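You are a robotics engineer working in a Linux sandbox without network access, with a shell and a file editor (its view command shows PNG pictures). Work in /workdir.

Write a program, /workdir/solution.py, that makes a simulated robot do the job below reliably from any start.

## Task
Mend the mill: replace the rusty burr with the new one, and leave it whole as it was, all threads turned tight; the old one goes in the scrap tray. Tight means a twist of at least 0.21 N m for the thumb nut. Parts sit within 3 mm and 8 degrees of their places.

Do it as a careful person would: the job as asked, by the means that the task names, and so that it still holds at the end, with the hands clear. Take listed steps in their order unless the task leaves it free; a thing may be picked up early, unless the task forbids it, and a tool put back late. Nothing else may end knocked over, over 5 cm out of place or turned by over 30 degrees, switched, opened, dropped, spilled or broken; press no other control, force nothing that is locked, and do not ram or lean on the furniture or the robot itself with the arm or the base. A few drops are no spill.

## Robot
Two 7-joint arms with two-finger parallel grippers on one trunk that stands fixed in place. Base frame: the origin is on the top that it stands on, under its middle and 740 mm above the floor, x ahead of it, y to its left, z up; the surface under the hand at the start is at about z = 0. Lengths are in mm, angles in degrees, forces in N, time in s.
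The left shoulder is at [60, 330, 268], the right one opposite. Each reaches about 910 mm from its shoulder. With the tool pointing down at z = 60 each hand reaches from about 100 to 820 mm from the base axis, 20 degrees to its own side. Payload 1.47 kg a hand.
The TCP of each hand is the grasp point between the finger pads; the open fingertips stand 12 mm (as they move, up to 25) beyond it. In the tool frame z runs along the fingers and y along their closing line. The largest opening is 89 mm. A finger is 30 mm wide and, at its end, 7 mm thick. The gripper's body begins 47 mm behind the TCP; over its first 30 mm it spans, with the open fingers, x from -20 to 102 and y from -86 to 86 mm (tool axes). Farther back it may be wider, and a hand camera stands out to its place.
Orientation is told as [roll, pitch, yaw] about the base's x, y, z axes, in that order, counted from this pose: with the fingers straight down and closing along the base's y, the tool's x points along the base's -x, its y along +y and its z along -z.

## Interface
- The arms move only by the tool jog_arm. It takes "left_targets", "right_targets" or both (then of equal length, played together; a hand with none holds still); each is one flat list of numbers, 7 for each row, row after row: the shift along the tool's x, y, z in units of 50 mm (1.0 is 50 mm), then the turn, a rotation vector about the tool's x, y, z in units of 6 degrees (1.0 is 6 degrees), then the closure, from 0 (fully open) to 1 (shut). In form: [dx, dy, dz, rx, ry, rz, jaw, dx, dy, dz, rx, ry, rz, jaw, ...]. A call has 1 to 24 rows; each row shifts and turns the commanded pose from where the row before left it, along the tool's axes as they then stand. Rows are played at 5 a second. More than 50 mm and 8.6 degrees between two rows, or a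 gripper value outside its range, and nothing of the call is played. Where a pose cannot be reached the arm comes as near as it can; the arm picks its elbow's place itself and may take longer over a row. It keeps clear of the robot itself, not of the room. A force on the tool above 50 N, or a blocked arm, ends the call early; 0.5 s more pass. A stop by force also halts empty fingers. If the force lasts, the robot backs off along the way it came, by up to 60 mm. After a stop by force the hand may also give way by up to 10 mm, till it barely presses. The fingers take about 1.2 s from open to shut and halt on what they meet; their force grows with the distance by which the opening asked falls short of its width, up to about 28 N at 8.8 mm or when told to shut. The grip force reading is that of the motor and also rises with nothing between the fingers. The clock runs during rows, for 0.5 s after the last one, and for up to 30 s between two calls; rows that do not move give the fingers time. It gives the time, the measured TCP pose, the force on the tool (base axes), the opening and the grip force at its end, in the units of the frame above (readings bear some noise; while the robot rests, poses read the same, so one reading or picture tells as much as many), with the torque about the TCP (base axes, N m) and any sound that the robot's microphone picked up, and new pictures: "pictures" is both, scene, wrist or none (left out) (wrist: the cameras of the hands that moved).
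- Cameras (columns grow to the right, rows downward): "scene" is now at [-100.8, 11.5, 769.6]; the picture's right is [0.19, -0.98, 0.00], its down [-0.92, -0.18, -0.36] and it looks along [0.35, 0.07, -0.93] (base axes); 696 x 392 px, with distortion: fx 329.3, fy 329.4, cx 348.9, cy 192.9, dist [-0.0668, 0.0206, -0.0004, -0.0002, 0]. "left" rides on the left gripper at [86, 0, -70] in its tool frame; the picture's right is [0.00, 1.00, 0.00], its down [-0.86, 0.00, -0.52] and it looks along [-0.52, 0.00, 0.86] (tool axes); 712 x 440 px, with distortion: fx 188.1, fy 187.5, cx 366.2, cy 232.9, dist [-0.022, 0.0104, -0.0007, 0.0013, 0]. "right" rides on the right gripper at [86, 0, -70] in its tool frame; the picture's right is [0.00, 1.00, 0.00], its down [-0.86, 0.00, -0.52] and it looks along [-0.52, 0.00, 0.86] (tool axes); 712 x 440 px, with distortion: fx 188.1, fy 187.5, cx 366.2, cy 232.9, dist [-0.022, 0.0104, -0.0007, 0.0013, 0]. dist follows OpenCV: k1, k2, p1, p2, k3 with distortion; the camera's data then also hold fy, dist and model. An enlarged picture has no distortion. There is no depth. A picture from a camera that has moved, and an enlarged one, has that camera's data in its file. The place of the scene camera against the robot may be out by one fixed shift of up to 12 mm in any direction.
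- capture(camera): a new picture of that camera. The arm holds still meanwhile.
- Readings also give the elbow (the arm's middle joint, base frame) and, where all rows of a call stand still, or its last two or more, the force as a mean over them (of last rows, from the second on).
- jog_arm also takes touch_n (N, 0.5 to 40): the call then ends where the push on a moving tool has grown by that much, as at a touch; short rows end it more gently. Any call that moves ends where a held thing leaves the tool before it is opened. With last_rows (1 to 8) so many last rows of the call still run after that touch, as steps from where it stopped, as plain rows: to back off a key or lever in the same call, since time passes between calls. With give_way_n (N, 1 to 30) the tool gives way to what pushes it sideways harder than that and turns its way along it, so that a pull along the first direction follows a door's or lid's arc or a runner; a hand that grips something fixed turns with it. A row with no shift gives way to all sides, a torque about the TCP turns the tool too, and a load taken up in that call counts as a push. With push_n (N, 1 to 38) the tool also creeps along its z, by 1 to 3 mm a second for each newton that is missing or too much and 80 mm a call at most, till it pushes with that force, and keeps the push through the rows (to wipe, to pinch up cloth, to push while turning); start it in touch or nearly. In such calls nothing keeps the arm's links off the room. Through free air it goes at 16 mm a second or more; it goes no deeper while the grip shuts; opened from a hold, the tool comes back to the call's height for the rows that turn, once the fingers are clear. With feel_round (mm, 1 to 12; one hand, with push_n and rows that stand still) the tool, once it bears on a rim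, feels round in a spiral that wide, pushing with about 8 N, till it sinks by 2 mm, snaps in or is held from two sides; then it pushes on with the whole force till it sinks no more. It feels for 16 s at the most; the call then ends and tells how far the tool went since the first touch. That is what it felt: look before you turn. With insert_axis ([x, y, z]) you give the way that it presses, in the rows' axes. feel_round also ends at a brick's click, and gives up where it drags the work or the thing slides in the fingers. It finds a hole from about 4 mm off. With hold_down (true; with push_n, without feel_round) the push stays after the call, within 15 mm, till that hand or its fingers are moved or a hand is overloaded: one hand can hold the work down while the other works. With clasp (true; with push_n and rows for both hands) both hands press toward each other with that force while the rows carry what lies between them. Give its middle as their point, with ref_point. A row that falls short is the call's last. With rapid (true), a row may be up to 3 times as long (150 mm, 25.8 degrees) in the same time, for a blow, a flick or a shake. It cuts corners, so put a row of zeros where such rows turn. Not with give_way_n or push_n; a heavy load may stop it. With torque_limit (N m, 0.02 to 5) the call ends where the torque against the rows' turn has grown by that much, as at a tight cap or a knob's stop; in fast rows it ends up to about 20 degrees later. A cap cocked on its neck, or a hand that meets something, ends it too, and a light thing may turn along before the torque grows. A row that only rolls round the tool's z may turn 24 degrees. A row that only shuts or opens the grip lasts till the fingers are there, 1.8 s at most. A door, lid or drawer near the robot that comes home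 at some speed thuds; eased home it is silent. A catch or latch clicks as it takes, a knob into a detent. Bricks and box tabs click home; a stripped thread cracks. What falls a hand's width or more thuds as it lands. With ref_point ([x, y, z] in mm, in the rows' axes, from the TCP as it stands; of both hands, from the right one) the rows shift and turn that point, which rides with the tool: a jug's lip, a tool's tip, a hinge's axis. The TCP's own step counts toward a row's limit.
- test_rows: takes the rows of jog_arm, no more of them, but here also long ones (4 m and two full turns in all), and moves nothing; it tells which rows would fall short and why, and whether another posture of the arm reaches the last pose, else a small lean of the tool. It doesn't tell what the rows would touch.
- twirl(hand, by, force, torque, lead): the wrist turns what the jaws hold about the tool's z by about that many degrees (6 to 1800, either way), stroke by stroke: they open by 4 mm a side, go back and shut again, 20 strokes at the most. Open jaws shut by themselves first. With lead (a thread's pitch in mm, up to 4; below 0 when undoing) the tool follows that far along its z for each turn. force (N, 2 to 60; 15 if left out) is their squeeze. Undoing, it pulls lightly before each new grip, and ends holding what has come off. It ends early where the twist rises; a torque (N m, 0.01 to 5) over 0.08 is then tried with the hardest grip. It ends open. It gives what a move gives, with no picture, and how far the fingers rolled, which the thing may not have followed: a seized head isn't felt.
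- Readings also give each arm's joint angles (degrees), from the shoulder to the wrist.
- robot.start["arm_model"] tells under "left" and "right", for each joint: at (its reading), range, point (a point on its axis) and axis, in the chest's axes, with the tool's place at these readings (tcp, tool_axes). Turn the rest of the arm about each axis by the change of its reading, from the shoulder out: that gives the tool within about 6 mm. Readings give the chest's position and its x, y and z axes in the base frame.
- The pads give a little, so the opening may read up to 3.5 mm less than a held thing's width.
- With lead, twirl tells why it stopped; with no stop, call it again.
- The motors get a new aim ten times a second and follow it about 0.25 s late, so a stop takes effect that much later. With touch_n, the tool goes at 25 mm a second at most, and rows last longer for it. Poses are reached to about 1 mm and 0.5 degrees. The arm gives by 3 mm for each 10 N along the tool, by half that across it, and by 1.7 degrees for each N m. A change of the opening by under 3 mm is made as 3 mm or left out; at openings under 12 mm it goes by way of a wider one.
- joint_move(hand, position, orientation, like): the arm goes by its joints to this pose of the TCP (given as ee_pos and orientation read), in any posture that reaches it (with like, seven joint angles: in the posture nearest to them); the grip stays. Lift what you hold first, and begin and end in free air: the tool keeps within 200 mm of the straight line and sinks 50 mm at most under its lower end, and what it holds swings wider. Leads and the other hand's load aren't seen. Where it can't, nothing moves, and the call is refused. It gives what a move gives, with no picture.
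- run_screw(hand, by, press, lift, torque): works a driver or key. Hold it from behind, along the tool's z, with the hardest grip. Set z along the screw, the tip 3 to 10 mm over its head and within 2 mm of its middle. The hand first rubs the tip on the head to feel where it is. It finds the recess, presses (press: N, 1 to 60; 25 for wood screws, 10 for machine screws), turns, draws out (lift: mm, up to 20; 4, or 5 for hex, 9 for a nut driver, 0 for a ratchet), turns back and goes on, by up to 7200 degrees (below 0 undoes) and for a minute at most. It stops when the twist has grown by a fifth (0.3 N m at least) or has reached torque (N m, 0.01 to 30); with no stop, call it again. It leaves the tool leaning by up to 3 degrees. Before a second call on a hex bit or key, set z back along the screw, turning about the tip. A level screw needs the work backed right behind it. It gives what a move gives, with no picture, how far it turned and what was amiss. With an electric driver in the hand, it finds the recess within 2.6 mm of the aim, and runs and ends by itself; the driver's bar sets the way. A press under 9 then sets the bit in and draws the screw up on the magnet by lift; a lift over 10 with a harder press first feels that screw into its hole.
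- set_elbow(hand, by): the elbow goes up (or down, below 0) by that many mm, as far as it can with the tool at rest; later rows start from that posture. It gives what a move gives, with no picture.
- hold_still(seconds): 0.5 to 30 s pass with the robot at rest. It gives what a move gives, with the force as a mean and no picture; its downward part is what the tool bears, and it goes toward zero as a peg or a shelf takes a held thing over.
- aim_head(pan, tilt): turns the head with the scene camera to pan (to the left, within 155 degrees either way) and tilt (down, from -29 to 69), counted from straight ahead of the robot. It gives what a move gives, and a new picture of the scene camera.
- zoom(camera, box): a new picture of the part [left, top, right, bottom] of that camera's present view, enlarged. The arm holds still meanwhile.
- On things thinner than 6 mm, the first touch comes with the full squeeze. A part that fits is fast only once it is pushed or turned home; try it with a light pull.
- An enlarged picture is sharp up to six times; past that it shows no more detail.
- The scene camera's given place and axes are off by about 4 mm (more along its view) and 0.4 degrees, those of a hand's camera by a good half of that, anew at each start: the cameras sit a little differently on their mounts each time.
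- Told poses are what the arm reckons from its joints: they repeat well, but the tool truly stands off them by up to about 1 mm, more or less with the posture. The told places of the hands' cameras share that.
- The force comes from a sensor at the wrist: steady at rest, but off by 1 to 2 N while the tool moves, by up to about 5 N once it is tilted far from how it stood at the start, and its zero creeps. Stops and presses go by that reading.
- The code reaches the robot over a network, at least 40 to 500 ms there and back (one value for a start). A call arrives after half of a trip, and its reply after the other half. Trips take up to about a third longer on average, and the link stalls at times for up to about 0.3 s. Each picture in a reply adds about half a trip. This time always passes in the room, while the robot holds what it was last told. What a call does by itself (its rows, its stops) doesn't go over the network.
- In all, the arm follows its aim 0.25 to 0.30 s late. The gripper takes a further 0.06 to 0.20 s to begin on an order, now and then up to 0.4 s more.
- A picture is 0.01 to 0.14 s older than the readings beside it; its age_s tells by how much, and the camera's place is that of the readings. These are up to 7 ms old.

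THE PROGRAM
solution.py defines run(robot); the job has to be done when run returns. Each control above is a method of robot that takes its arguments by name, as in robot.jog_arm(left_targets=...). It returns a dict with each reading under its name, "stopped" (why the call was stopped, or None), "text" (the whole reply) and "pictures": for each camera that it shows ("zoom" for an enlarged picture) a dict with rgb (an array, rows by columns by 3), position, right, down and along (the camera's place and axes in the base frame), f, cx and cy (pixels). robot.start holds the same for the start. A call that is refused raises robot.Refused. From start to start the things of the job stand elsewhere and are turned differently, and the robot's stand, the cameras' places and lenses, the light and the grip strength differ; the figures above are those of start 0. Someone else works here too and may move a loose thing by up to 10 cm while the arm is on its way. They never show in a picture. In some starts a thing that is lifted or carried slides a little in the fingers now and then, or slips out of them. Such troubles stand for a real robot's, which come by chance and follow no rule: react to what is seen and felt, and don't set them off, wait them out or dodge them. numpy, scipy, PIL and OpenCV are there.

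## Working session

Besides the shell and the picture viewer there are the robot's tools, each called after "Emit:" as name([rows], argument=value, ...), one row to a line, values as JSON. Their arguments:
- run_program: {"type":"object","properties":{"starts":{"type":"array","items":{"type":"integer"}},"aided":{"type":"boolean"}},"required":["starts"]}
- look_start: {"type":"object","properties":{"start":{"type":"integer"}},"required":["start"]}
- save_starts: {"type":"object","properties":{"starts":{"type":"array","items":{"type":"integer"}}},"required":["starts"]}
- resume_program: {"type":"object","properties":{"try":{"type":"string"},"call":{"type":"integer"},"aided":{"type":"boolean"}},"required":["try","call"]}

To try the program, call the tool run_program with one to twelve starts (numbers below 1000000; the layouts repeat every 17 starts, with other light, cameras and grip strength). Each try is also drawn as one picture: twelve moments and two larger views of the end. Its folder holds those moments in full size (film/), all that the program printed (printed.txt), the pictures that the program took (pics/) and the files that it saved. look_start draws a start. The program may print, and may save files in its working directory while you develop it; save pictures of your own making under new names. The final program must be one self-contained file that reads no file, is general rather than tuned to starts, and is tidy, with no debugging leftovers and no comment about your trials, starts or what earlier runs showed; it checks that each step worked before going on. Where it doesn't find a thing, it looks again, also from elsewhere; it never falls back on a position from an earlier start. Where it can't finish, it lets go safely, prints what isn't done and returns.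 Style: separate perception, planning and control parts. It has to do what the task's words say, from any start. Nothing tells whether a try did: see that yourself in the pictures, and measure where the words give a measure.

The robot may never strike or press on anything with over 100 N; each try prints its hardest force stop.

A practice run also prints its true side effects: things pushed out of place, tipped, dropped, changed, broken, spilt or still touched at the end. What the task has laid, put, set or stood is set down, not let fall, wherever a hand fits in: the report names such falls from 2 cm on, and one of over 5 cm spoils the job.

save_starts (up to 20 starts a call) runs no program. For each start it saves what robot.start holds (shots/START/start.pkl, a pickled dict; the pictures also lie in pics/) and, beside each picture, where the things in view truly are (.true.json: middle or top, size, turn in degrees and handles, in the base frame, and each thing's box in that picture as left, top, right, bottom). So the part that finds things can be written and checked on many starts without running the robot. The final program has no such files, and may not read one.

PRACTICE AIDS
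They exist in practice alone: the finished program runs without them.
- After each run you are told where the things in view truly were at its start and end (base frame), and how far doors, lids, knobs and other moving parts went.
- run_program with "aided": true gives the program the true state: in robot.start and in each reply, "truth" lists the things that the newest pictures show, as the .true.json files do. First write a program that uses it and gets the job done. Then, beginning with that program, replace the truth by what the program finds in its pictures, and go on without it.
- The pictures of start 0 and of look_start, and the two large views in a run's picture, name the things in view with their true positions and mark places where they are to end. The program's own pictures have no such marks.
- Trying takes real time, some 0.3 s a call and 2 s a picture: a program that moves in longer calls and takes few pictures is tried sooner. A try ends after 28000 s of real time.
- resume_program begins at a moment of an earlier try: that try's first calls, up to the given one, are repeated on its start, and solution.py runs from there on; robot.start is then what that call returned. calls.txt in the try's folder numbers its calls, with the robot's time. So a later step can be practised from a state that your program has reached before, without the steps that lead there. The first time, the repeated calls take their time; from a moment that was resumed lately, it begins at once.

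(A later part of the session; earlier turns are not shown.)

View /workdir/pics/a.png

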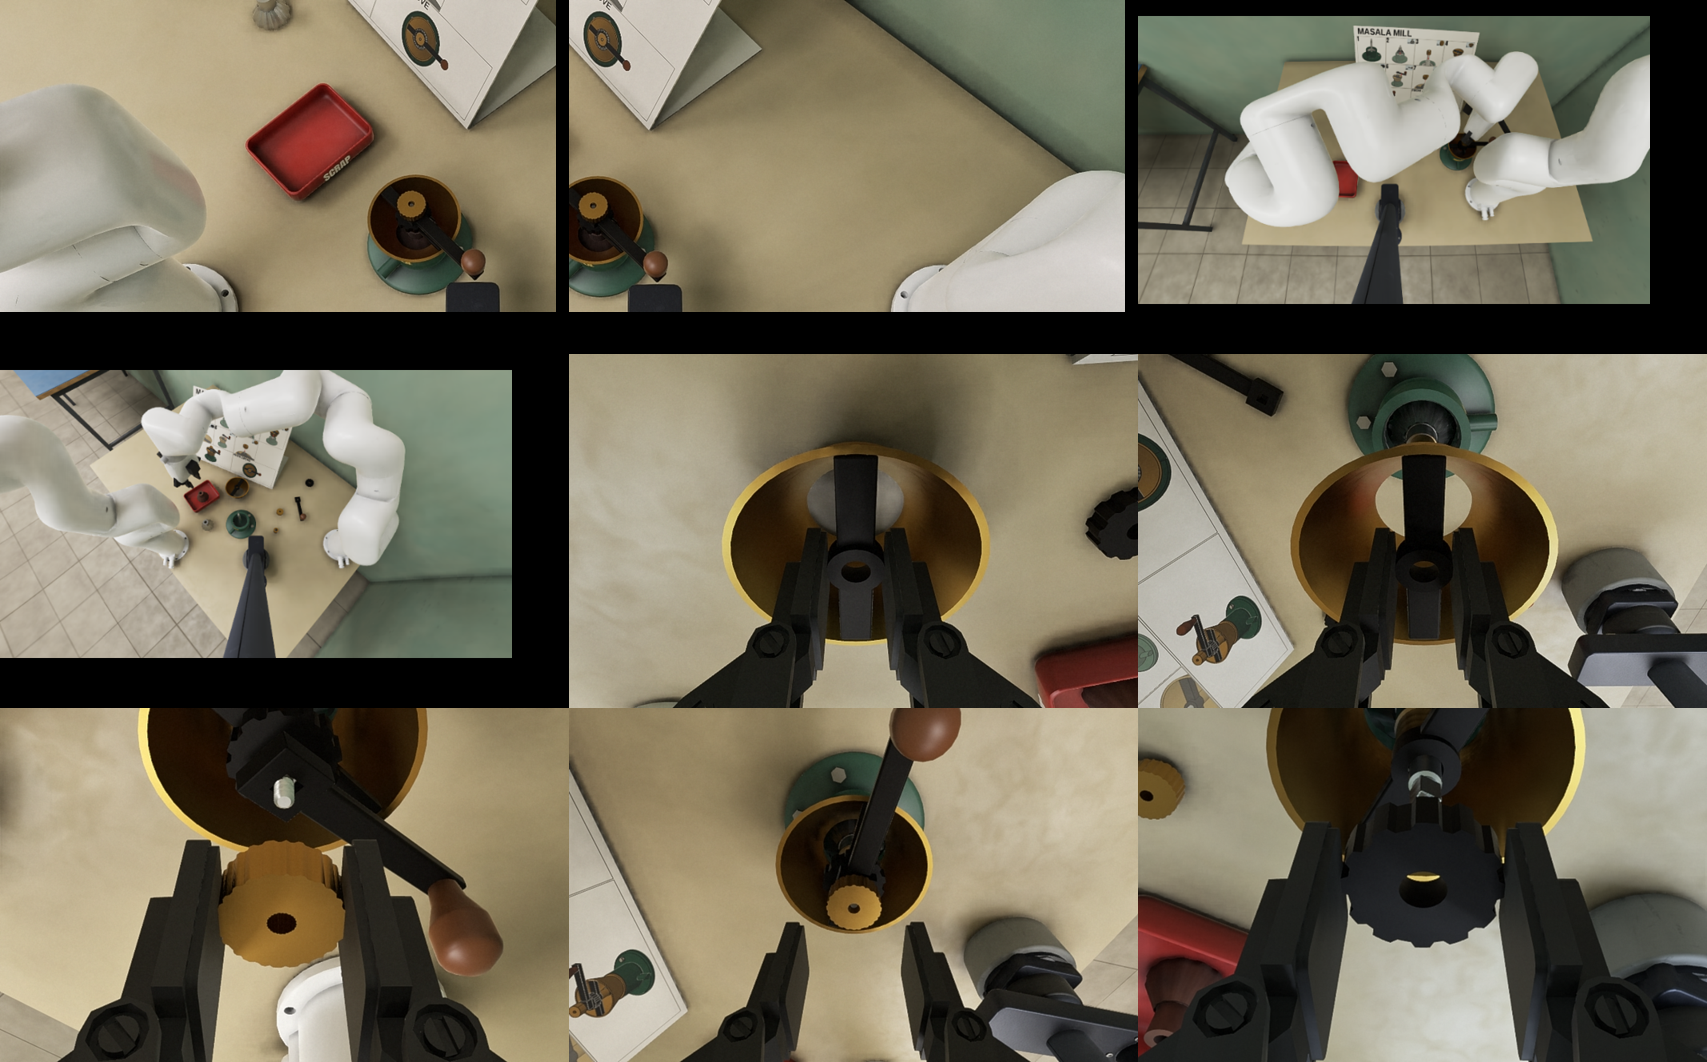

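```bash
cd /workdir; wc -l src/*.py dev/*.py; cat dev/build.sh; cat dev/debug.py; cat src/a_head.py src/b_drawing.py
```

```text
   50 src/a_head.py
   89 src/b_drawing.py
  294 src/c_perception.py
  227 src/d_planning.py
  145 src/e_control.py
  317 src/f_job.py
   35 dev/bundle.py
   31 dev/debug.py
   16 dev/e1.py
   16 dev/e10.py
   58 dev/e11.py
   17 dev/e12.py
   35 dev/e13.py
   25 dev/e2.py
   18 dev/e3.py
   18 dev/e4.py
   32 dev/e5.py
   21 dev/e6.py
   27 dev/e7.py
   23 dev/e8.py
   15 dev/e8b.py
   21 dev/e9.py
   33 dev/fit0.py
   15 dev/kin.py
   16 dev/layouts.py
   72 dev/lib0.py
   12 dev/mont.py
    3 dev/src.py
   28 dev/t1.py
   50 dev/t2.py
   18 dev/t3.py
   19 dev/t4.py
   10 dev/t5.py
   29 dev/vw.py
   33 dev/x1.py
 1868 total
#!/bin/bash
# build.sh [extra dev files...]
cd /workdir; cat src/*.py dev/debug.py "$@" > solution.py; python3 -m pyflakes solution.py 2>/dev/null; python3 -c "import ast;ast.parse(open('/workdir/solution.py').read())"; wc -l solution.py


# ---- development only
np.set_printoptions(precision=2, suppress=True, linewidth=200)
_T = [0.0]
def _f(x):
    if isinstance(x, (float, np.floating)): return f"{x:.2f}"
    if isinstance(x, (list, tuple)): return "(" + " ".join(map(_f, x)) + ")"
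    return str(x)
def note(*a): print(f"[{_T[0]:.0f} c{_N[0]}]", *map(_f, a))
_N = [0]
class _Spy:
    def __init__(s, r): s._r = r
    def __getattr__(s, k):
        v = getattr(s._r, k)
        if k in ("start", "Refused"): return v
        def call(**kw):
            _N[0] += 1
            try: out = v(**kw)
            except s._r.Refused as e:
                note("REFUSED", k, str(e)[:200]); raise
            _T[0] = out.get("time", _T[0])
            if k == "test_rows" and "fall short" in out["text"]: note("  test:", out["text"][:150])
            if k != "test_rows":
                extra = [t for t in out["text"].split("\n") if any(w in t for w in ("sound", "heard", "thud", "click", "crack", "out of reach"))]
                if extra: note("  !!", extra)
                if out["stopped"] and "asked" not in out["stopped"]: note("  STOP", out["stopped"])
            return out
        return call
_run = run
def run(robot): _run(_Spy(robot))
"""Mends the hand mill: takes it apart, scraps the rusty burr, fits the new one and rebuilds the mill.

Lengths are in mm, angles in degrees, forces in N and torques in N m. The file has five parts: the
drawing of the mill, perception, planning, control, and the job that uses them.
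"""
from dataclasses import dataclass, field

import cv2
import numpy as np
from scipy import ndimage
from scipy.optimize import least_squares
from scipy.spatial.transform import Rotation

HANDS = ("left", "right")
FINGERS_DOWN = np.diag([-1.0, 1.0, -1.0])


class Setback(Exception):
    """A step did not work out; it may be tried again after a fresh look."""


def wrap(angle, period=360.0):
    return (angle + period / 2) % period - period / 2


def unit(angle):
    return np.array([np.cos(np.radians(angle)), np.sin(np.radians(angle))])


def bearing(vector):
    return float(np.degrees(np.arctan2(vector[1], vector[0])))


def distance(a, b):
    return float(np.linalg.norm(np.asarray(a)[:2] - np.asarray(b)[:2]))


def at_height(places, z):
    places = np.asarray(places, float)[..., :2]
    return np.concatenate([places, np.full((*places.shape[:-1], 1), z, float)], axis=-1)


def turned(yaw, pitch=0.0, roll=0.0):
    return Rotation.from_euler("xyz", [roll, pitch, yaw], degrees=True).as_matrix()


def tool_axes(yaw):
    return turned(yaw) @ FINGERS_DOWN


# ----------------------------------------------------------------------------------------------------
# The drawing of the mill. Each part has its origin at its foot, on the spindle's axis, with x along
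# the crank. An outline has one row per edge point: place, tangent, and the outward normal of the wall
# that has to face the camera for the point to show (zeros where it shows from all round).
# ----------------------------------------------------------------------------------------------------

def arc(radius, z, start=0.0, end=360.0, foot=False):
    count = int(np.clip(np.radians(end - start) * radius / 0.8, 2, 100))
    out = unit(start + (np.arange(count) + 0.5) * (end - start) / count).T
    flat = np.zeros((count, 1))
    return np.hstack([radius * out, flat + z, -out[:, 1:], out[:, :1], flat, out * foot, flat])


def edge(a, b, z, out=(0.0, 0.0)):
    a, b = np.array(a, float), np.array(b, float)
    length = np.linalg.norm(b - a)
    count = int(np.clip(length / 0.9, 2, 36))
    shares = (np.arange(count) + 0.5) / count
    return np.array([[*(a + s * (b - a)), z, *((b - a) / length), 0, *out, 0] for s in shares])


def wall(a, b, low, high):
    """The silhouette of a wall that faces right on the way from a to b: its foot from the front, else its top."""
    out = unit(bearing(np.subtract(b, a)) - 90)
    return np.vstack([edge(a, b, low, out), edge(a, b, high, -out)])


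def block(half, low, high):
    corners = [half * np.sqrt(2) * unit(45 + 90 * k) for k in range(5)]
    return np.vstack([wall(a, b, low, high) for a, b in zip(corners, corners[1:])])


def bar(start, end, half, low, high):
    return np.vstack([wall((start, -half), (end, -half), low, high), wall((end, half), (start, half), low, high)])


def teeth(z, foot=False):
    rows = []
    for a in range(0, 360, 30):
        rows += [arc(19.0, z, a - 14, a - 1, foot), arc(17.2, z, a + 3.5, a + 11.5, foot)]
        if not foot:
            rows += [edge(19.0 * unit(a), 17.2 * unit(a + 3), z), edge(17.2 * unit(a + 12), 19.0 * unit(a + 15), z)]
    return np.vstack(rows)


def raised(outline, z):
    return outline + np.array([0, 0, z, 0, 0, 0, 0, 0, 0])


@dataclass(frozen=True, eq=False)
class Kind:
    name: str
    colour: str         # of the top face
    seat: float         # height of the foot in the whole mill
    top: float          # height of the top face at the bore
    width: float        # between the fingers
    tips: float         # height of the fingertips in the grip
    period: float       # turn after which the part looks the same; 0 for a round one
    discs: tuple        # (x, radius, height) of upright discs that cover it
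    face: tuple         # (x, y, z) of a point on its top face, whose colour tells it from others
    outline: np.ndarray


BORE = 5.5
BURR_OUTLINE = np.vstack([arc(11.0, 40), arc(BORE, 40)])
HOPPER_RIM = np.vstack([arc(49.95, 44), arc(46.85, 44)])
CRANK_ARM = bar(16, 74, 6.8, 1, 4.9)

NUT = Kind("thumb nut", "brass", 110, 16, 28.4, 5, 0, ((0, 14.5, 16),), (9, 0, 16),
           np.vstack([arc(14.4, 16), arc(3.2, 16), arc(14.4, 0, foot=True)]))
CRANK = Kind("crank", "black", 101, 9, 22, 2, 360, ((0, 16, 9), (26, 10, 9), (44, 10, 9), (62, 10, 9), (88, 14, 41)),
             (8, 0, 9), np.vstack([block(11, 0, 9), CRANK_ARM]))
COLLAR = Kind("notched collar", "black", 91, 10, 38, 2, 30, ((0, 19, 10),), (11, 0, 10),
              np.vstack([arc(BORE, 10), teeth(10), teeth(0, foot=True)]))
HOPPER = Kind("hopper", "brass", 44, 47, 22, 38, 180, ((0, 50, 47),), (48.4, 0, 44),
              np.vstack([HOPPER_RIM, arc(BORE, 47), bar(14, 44, 7.3, 39.6, 42.5), bar(-44, -14, 7.3, 39.6, 42.5)]))
BUSH = Kind("bush", "brass", 66, 15, 18.8, 2, 0, ((0, 9.4, 15),), (7.5, 0, 15),
            np.vstack([arc(9.4, 15), arc(BORE, 15), arc(9.4, 0, foot=True)]))
OLD_BURR = Kind("rusty burr", "rust", 26, 40, 22, 29, 0, ((0, 25.5, 40),), (8.2, 0, 40), BURR_OUTLINE)
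NEW_BURR = Kind("new burr", "steel", 26, 40, 22, 29, 0, ((0, 25.5, 40),), (8.2, 0, 40), BURR_OUTLINE)

MILL_OUTLINE = np.vstack([raised(HOPPER_RIM, HOPPER.seat), raised(arc(14.4, 16), NUT.seat)])
MILL_RADIUS = 62        # foot and spout
STUD_TOP = 123
THREAD_PITCH = 1.0
THREAD_TURNS = 6
TRAY_SIZE, TRAY_FLOOR, TRAY_HEIGHT = (130, 100), 4, 26
```

```bash
cd /workdir; cat src/c_perception.py
```

```text
# ----------------------------------------------------------------------------------------------------
# Perception
# ----------------------------------------------------------------------------------------------------

class Grid:
    """Square cells in a level plane; the first index runs along x."""

    def __init__(self, low, high, step):
        self.low, self.step = np.asarray(low, float), step
        self.shape = tuple(int(n) + 1 for n in (np.asarray(high) - self.low) / step)

    def place(self, cell):
        return self.low + self.step * np.asarray(cell, float)

    def points(self, z):
        return at_height(self.place(np.moveaxis(np.indices(self.shape), 0, -1)), z)

    def lookup(self, values, places):
        cells = np.rint((np.asarray(places)[..., :2] - self.low) / self.step).astype(int)
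        cells = np.clip(cells, 0, np.array(self.shape) - 1)
        return values[cells[..., 0], cells[..., 1]]


TABLE = Grid((-150, -750), (850, 750), 5)
WORK_AREA = Grid((20, -560), (600, 560), 20)


class Camera:
    def __init__(self, picture):
        self.eye = np.array(picture["position"], float)
        self.axes = np.array([picture[key] for key in ("right", "down", "along")], float)
        self.focal = np.array([picture["f"], picture.get("fy") or picture["f"]], float)
        self.centre = np.array([picture["cx"], picture["cy"]], float)
        self.dist = picture.get("dist")
        self.size = np.array(np.shape(picture["rgb"])[1::-1])

    def project(self, points):
        local = (np.asarray(points, float) - self.eye) @ self.axes.T
        flat = np.clip(local[..., :2] / np.maximum(local[..., 2:], 1e-3), -4, 4)
        if self.dist is not None:
            k1, k2, p1, p2, k3 = self.dist
            x, y = flat[..., 0], flat[..., 1]
            r2 = x * x + y * y
            gain = 1 + r2 * (k1 + r2 * (k2 + r2 * k3))
            flat = np.stack([x * gain + 2 * p1 * x * y + p2 * (r2 + 2 * x * x),
                             y * gain + 2 * p2 * x * y + p1 * (r2 + 2 * y * y)], -1)
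        return flat * self.focal + self.centre

    def shows(self, pixels, border=4):
        return np.all((pixels > border) & (pixels < self.size - 1 - border), axis=-1)

    def pixels_per_mm(self, point):
        return float(self.focal[0] / max((np.asarray(point) - self.eye) @ self.axes[2], 1.0))

    def extent(self):
        """The middle and half-sides of the part of the work area that is in view."""
        points = WORK_AREA.points(0).reshape(-1, 3)
        points = points[self.shows(self.project(points))]
        low, high = (points.min(0), points.max(0)) if len(points) else (np.zeros(3), np.zeros(3))
        return (low + high) / 2, (high - low)[:2] / 2 + WORK_AREA.step

    def box_round(self, point, radius):
        """The part of the picture, in its own proportions, that shows a ball round a point."""
        half = self.size * np.clip(radius * self.pixels_per_mm(point) / self.size[1], 1 / 12, 0.5)
        middle = np.clip(self.project(point), half, self.size - half)
        return [int(round(v)) for v in (*(middle - half), *(middle + half))]


class View(Camera):
    """A picture with the camera that took it."""

    def __init__(self, picture, shift=0.0):
        super().__init__(picture)
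        self.eye = self.eye + shift
        self.rgb = np.asarray(picture["rgb"], np.float32)[..., :3]

    def sample(self, image, pixels):
        pixels = np.asarray(pixels, np.float32)
        return cv2.remap(image, pixels, None, cv2.INTER_LINEAR, borderMode=cv2.BORDER_REPLICATE)

    def colours(self, points):
        """Brightness, warmth (red over blue) and redness (red over green) at these points, as logarithms."""
        pixels = self.project(points)
        rgb = self.sample(cv2.GaussianBlur(self.rgb, (0, 0), 1.0), pixels if pixels.ndim == 3 else pixels[None])
        r, g, b = np.moveaxis(np.log(rgb + 4), -1, 0)
        return np.stack([g, r - b, r - g], -1).reshape(np.shape(points)), self.shows(pixels)

    def table_colour(self):
        """The commonest colour of the work area, which is that of the bare table under this light."""
        colours, shown = self.colours(Grid((90, -450), (420, 450), 6).points(0))
        if shown.sum() < 50:
            colours, shown = self.colours(Grid(self.eye[:2] - 300, self.eye[:2] + 300, 6).points(0))
        colours = colours[shown]
        beige = (colours[:, 0] > np.log(60)) & (colours[:, 1] > 0.12) & (colours[:, 1] < 0.8) & (colours[:, 2] > -0.08)
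        return np.median(colours[beige] if beige.any() else colours, axis=0)


def colour_matches(name, colour):
    """Tells whether a colour, counted from that of the table, is the one named."""
    light, warmth, redness = np.moveaxis(colour, -1, 0)
    return {"table": (light > -0.75) & (np.abs(warmth - 0.03) < 0.15) & (np.abs(redness - 0.25 * warmth) < 0.045),
            "brass": (light > -1.3) & (warmth > 0.1) & (redness < 0.45),
            "black": (light < -0.6) & (warmth < 0.25) & (redness < 0.2),
            "steel": (light > -0.9) & (warmth < -0.08) & (redness < 0.06),
            "rust": (light < -0.2) & (redness > 0.1),
            "green": redness < -0.25,
            "red": (redness > 0.55) & (warmth - redness < 0.05) & (light > -2.2)}[name]


@dataclass
class Sighting:
    foot: np.ndarray
    yaw: float
    pitch: float = 0.0
    support: float = 0.0    # share of the outline that lies on edges in the picture

    def place(self, outline):
        """The outline's points, tangents and wall normals in the base frame."""
        axes = turned(self.yaw, self.pitch)
        return outline[:, :3] @ axes.T + self.foot, outline[:, 3:6] @ axes.T, outline[:, 6:] @ axes.T


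def facing(view, points, walls):
    return np.sum((view.eye - points) * walls, axis=1) >= 0


def edge_directions(view, image, grid, z):
    """The edges in a level plane, as the cosine and sine of twice their normal's angle, faded where weak."""
    pixels = view.project(grid.points(z))
    plane = view.sample(image, pixels)
    dx, dy = (cv2.Sobel(plane, cv2.CV_32F, *order, scale=1 / 8) for order in ((0, 1), (1, 0)))
    weight = view.shows(pixels) / ((dx * dx + dy * dy).sum(-1) + 0.002)
    return [(part.sum(-1) * weight).astype(np.float32) for part in (dx * dx - dy * dy, 2 * dx * dy)]


def likely_places(view, outline, centre, span, yaws, step, count):
    """The places within a span of a point, at its height, where an outline matches the picture best."""
    radius = int(np.linalg.norm(outline[:, :2], axis=1).max() / step) + 2
    grid = Grid(centre[:2] - span - radius * step, centre[:2] + span + radius * step, step)
    image = cv2.GaussianBlur(np.log(view.rgb + 15), (0, 0), max(0.6, 0.6 * step * view.pixels_per_mm(centre)))
    planes = {z: edge_directions(view, image, grid, centre[2] + z) for z in np.unique(outline[:, 2])}
    best, best_yaw = np.full(grid.shape, -1.0), np.zeros(grid.shape)
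    for yaw in yaws:
        points, tangents, walls = Sighting(np.zeros(3), yaw).place(outline)
        shown = facing(view, points + centre, walls)
        cells = np.rint(points[:, :2] / step).astype(int) + radius
        twice_normal = (tangents[:, 1] ** 2 - tangents[:, 0] ** 2, -2 * tangents[:, 0] * tangents[:, 1])
        score = np.zeros(grid.shape, np.float32)
        for z, plane in planes.items():
            used = shown & (outline[:, 2] == z)
            for directions, wanted in zip(plane, twice_normal):
                kernel = np.zeros((2 * radius + 1,) * 2, np.float32)
                np.add.at(kernel, tuple(cells[used].T), wanted[used] / shown.sum())
                score += cv2.filter2D(directions, -1, kernel, borderType=cv2.BORDER_CONSTANT)
        best_yaw[score > best] = yaw
        best = np.maximum(best, score)
    best, best_yaw = (values[radius:-radius, radius:-radius] for values in (best, best_yaw))
    peaks = np.argwhere((best == ndimage.maximum_filter(best, 7)) & (best > 0.2))
    peaks = sorted(map(tuple, peaks), key=lambda cell: -best[cell])[:count]
    return [Sighting(at_height(grid.place(np.add(cell, radius)), centre[2]), best_yaw[cell]) for cell in peaks]


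def nearest_edges(view, points, tangents, reach):
    """Looks across an outline for the strongest edge within reach (in pixels) of each of its points."""
    pixels = view.project(points)
    along = view.project(points + 0.1 * tangents) - pixels
    along /= np.linalg.norm(along, axis=1, keepdims=True) + 1e-9
    across = along[:, ::-1] * [-1, 1]
    steps = np.arange(-reach - 2, reach + 2.1, 0.5)
    line = pixels[:, None] + steps[:, None] * across[:, None]
    profile = np.mean([view.sample(view.rgb, line + k * along[:, None]) for k in (-1.5, -0.5, 0.5, 1.5)], axis=0)
    slope = 2 * np.linalg.norm(ndimage.gaussian_filter1d(profile, 1.8, axis=1, order=1), axis=2)
    contrast = slope / (profile.mean(2) + 25)
    pick = 4 + np.argmax((contrast * np.exp(-0.5 * (steps / reach) ** 2))[:, 4:-4], axis=1)
    rows = np.arange(len(points))
    pick += np.argmax([slope[rows, pick + k] for k in range(-3, 4)], axis=0) - 3
    before, peak, after = (slope[rows, pick + k] for k in (-1, 0, 1))
    offset = steps[pick] + 0.25 * (before - after) / np.minimum(before - 2 * peak + after, -1e-6)
    found = (peak >= before) & (peak >= after) & (contrast[rows, pick] > 0.035) & view.shows(pixels)
    return pixels + np.where(found, offset, 0)[:, None] * across, across, found


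def fit_outline(view, outline, guess, free="xy", reach=2.0):
    """Moves an outline onto the edges in a picture. Free are those named of x, y, z, turn (t) and pitch (p)."""
    scale = view.pixels_per_mm(guess.foot + outline[:, :3].mean(0))
    state = np.array([*guess.foot, guess.yaw, guess.pitch], float)
    chosen = [i for i, name in enumerate("xyztp") if name in free]

    def sighting(values):
        full = state.copy()
        full[chosen] = values
        return Sighting(full[:3], *full[3:])

    result = guess
    for window in (reach, reach, reach / 2, 0.6, 0.6):
        points, tangents, walls = result.place(outline)
        shown = facing(view, points, walls)
        edges, across, found = nearest_edges(view, points, tangents, max(window * scale, 2.0))
        found &= shown
        if found.sum() < 12:
            return Sighting(guess.foot, guess.yaw, guess.pitch)

        def misses(values):
            return np.sum((view.project(sighting(values).place(outline)[0]) - edges) * across, axis=1)[found]

        fit = least_squares(misses, state[chosen], loss="cauchy", f_scale=max(window * scale / 4, 0.4))
        state[chosen] = fit.x
        result = sighting(fit.x)
    result.support = float(np.sum(np.abs(fit.fun) < max(0.35 * scale, 0.6)) / shown.sum())
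    return result


def has_colour(view, kind, sighting):
    """Checks the top face all round the bore."""
    radius, _, z = kind.face
    colours, shown = view.colours(sighting.place(arc(radius, z))[0])
    return np.mean(colour_matches(kind.colour, colours - view.table_colour()) & shown) > 0.45


def find_part(view, kind, centre, span, yaw=None):
    """Finds a part that stands upright within a span of a point, at that point's height."""
    step = 1.2 if kind in (CRANK, HOPPER) else 0.7
    if not kind.period:
        yaws = [0.0]
    elif yaw is None or kind is COLLAR:
        yaws = np.arange(0, kind.period, 8 if kind is HOPPER else 5)
    else:
        yaws = yaw + np.arange(-6, 7, 3)
    guesses = likely_places(view, kind.outline, centre, span, yaws, step, count=6)
    fits = [fit_outline(view, kind.outline, guess, "xyt" if kind.period else "xy") for guess in guesses]
    fits = [fit for fit in fits if fit.support > 0.55 and has_colour(view, kind, fit)]
    return max(fits, key=lambda fit: fit.support, default=None)


def find_mill(view, centre, span):
    """Finds the whole mill by the hopper's rim and the nut. Its height is left free, as the camera's may be off."""
    guesses = likely_places(view, MILL_OUTLINE, at_height(centre, 0), span, [0.0], 1.2, count=5)
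    fits = [fit_outline(view, MILL_OUTLINE, guess, "xyz") for guess in guesses]
    fits = [fit for fit in fits if fit.support > 0.45 and abs(fit.foot[2]) < 40
            and has_colour(view, NUT, Sighting(fit.foot + (0, 0, NUT.seat), 0))]
    return max(fits, key=lambda fit: fit.support, default=None)


def find_tray(view, centre, span):
    """Finds the tray as a red patch; the support tells how much of its length and width shows."""
    grid = Grid(centre[:2] - span - 80, centre[:2] + span + 80, 2)
    colours, shown = view.colours(grid.points(0.8 * TRAY_HEIGHT))
    red = ndimage.binary_opening(colour_matches("red", colours - view.table_colour()) & shown, iterations=2)
    labels, count = ndimage.label(ndimage.binary_closing(red, iterations=3))
    if not count:
        return None
    patch = grid.place(np.argwhere(labels == 1 + np.argmax(np.bincount(labels.ravel())[1:])))
    middle, sides, angle = cv2.minAreaRect(patch.astype(np.float32))
    shares = np.sort(sides)[::-1] / TRAY_SIZE
    if shares.min() < 0.45 or shares.max() > 1.3:
        return None
    return Sighting(at_height(middle, 0), angle + 90 * (sides[1] > sides[0]), support=shares.min())


def crank_heading(views, axis, guess=None):
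    """Measures which way the crank points on the mill. Its black arm and wooden knob give the first guess."""
    hub = at_height(axis, CRANK.seat)
    if guess is None:
        votes = np.zeros(100)
        for view in views:
            for name, radius, z in (("black", 58, 4), ("black", 68, 4), ("rust", 90, 30), ("rust", 90, 36)):
                colours, shown = view.colours(hub + at_height(radius * unit(3.6 * np.arange(100)).T, z))
                votes += colour_matches(name, colours - view.table_colour()) & shown
        guess = 3.6 * np.argmax(ndimage.uniform_filter1d(votes, 3, mode="wrap"))
    headings = []
    for view in views:
        fits = [fit_outline(view, CRANK_ARM, Sighting(hub, guess + turn), "t") for turn in np.arange(-9, 10, 3)]
        best = max(fits, key=lambda fit: fit.support)
        if best.support > 0.35:
            headings.append(best.yaw)
    return float(np.median(headings)) if headings else None


def calibrate(sightings, tool_frames):
    """Solves for the spindle's place and the camera's shift on its mount, from looks at several yaws."""
    system = np.vstack([np.hstack([np.eye(3)[:, :2], -axes]) for axes in tool_frames] + [0.02 * np.eye(5)[2:]])
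    seen = np.hstack([sighting.foot for sighting in sightings] + [np.zeros(3)])
    solution = np.linalg.lstsq(system, seen, rcond=None)[0]
    return at_height(solution, 0), solution[2:], float(np.abs(system @ solution - seen).max())


def bare_table(view):
    """The cells of the table that a picture shows to be bare."""
    colours, shown = view.colours(TABLE.points(0))
    bare = ndimage.binary_opening(colour_matches("table", colours - view.table_colour()) & shown, np.ones((3, 3)))
    labels, _ = ndimage.label(bare)
    return bare & (np.bincount(labels.ravel())[labels] > 500)
```

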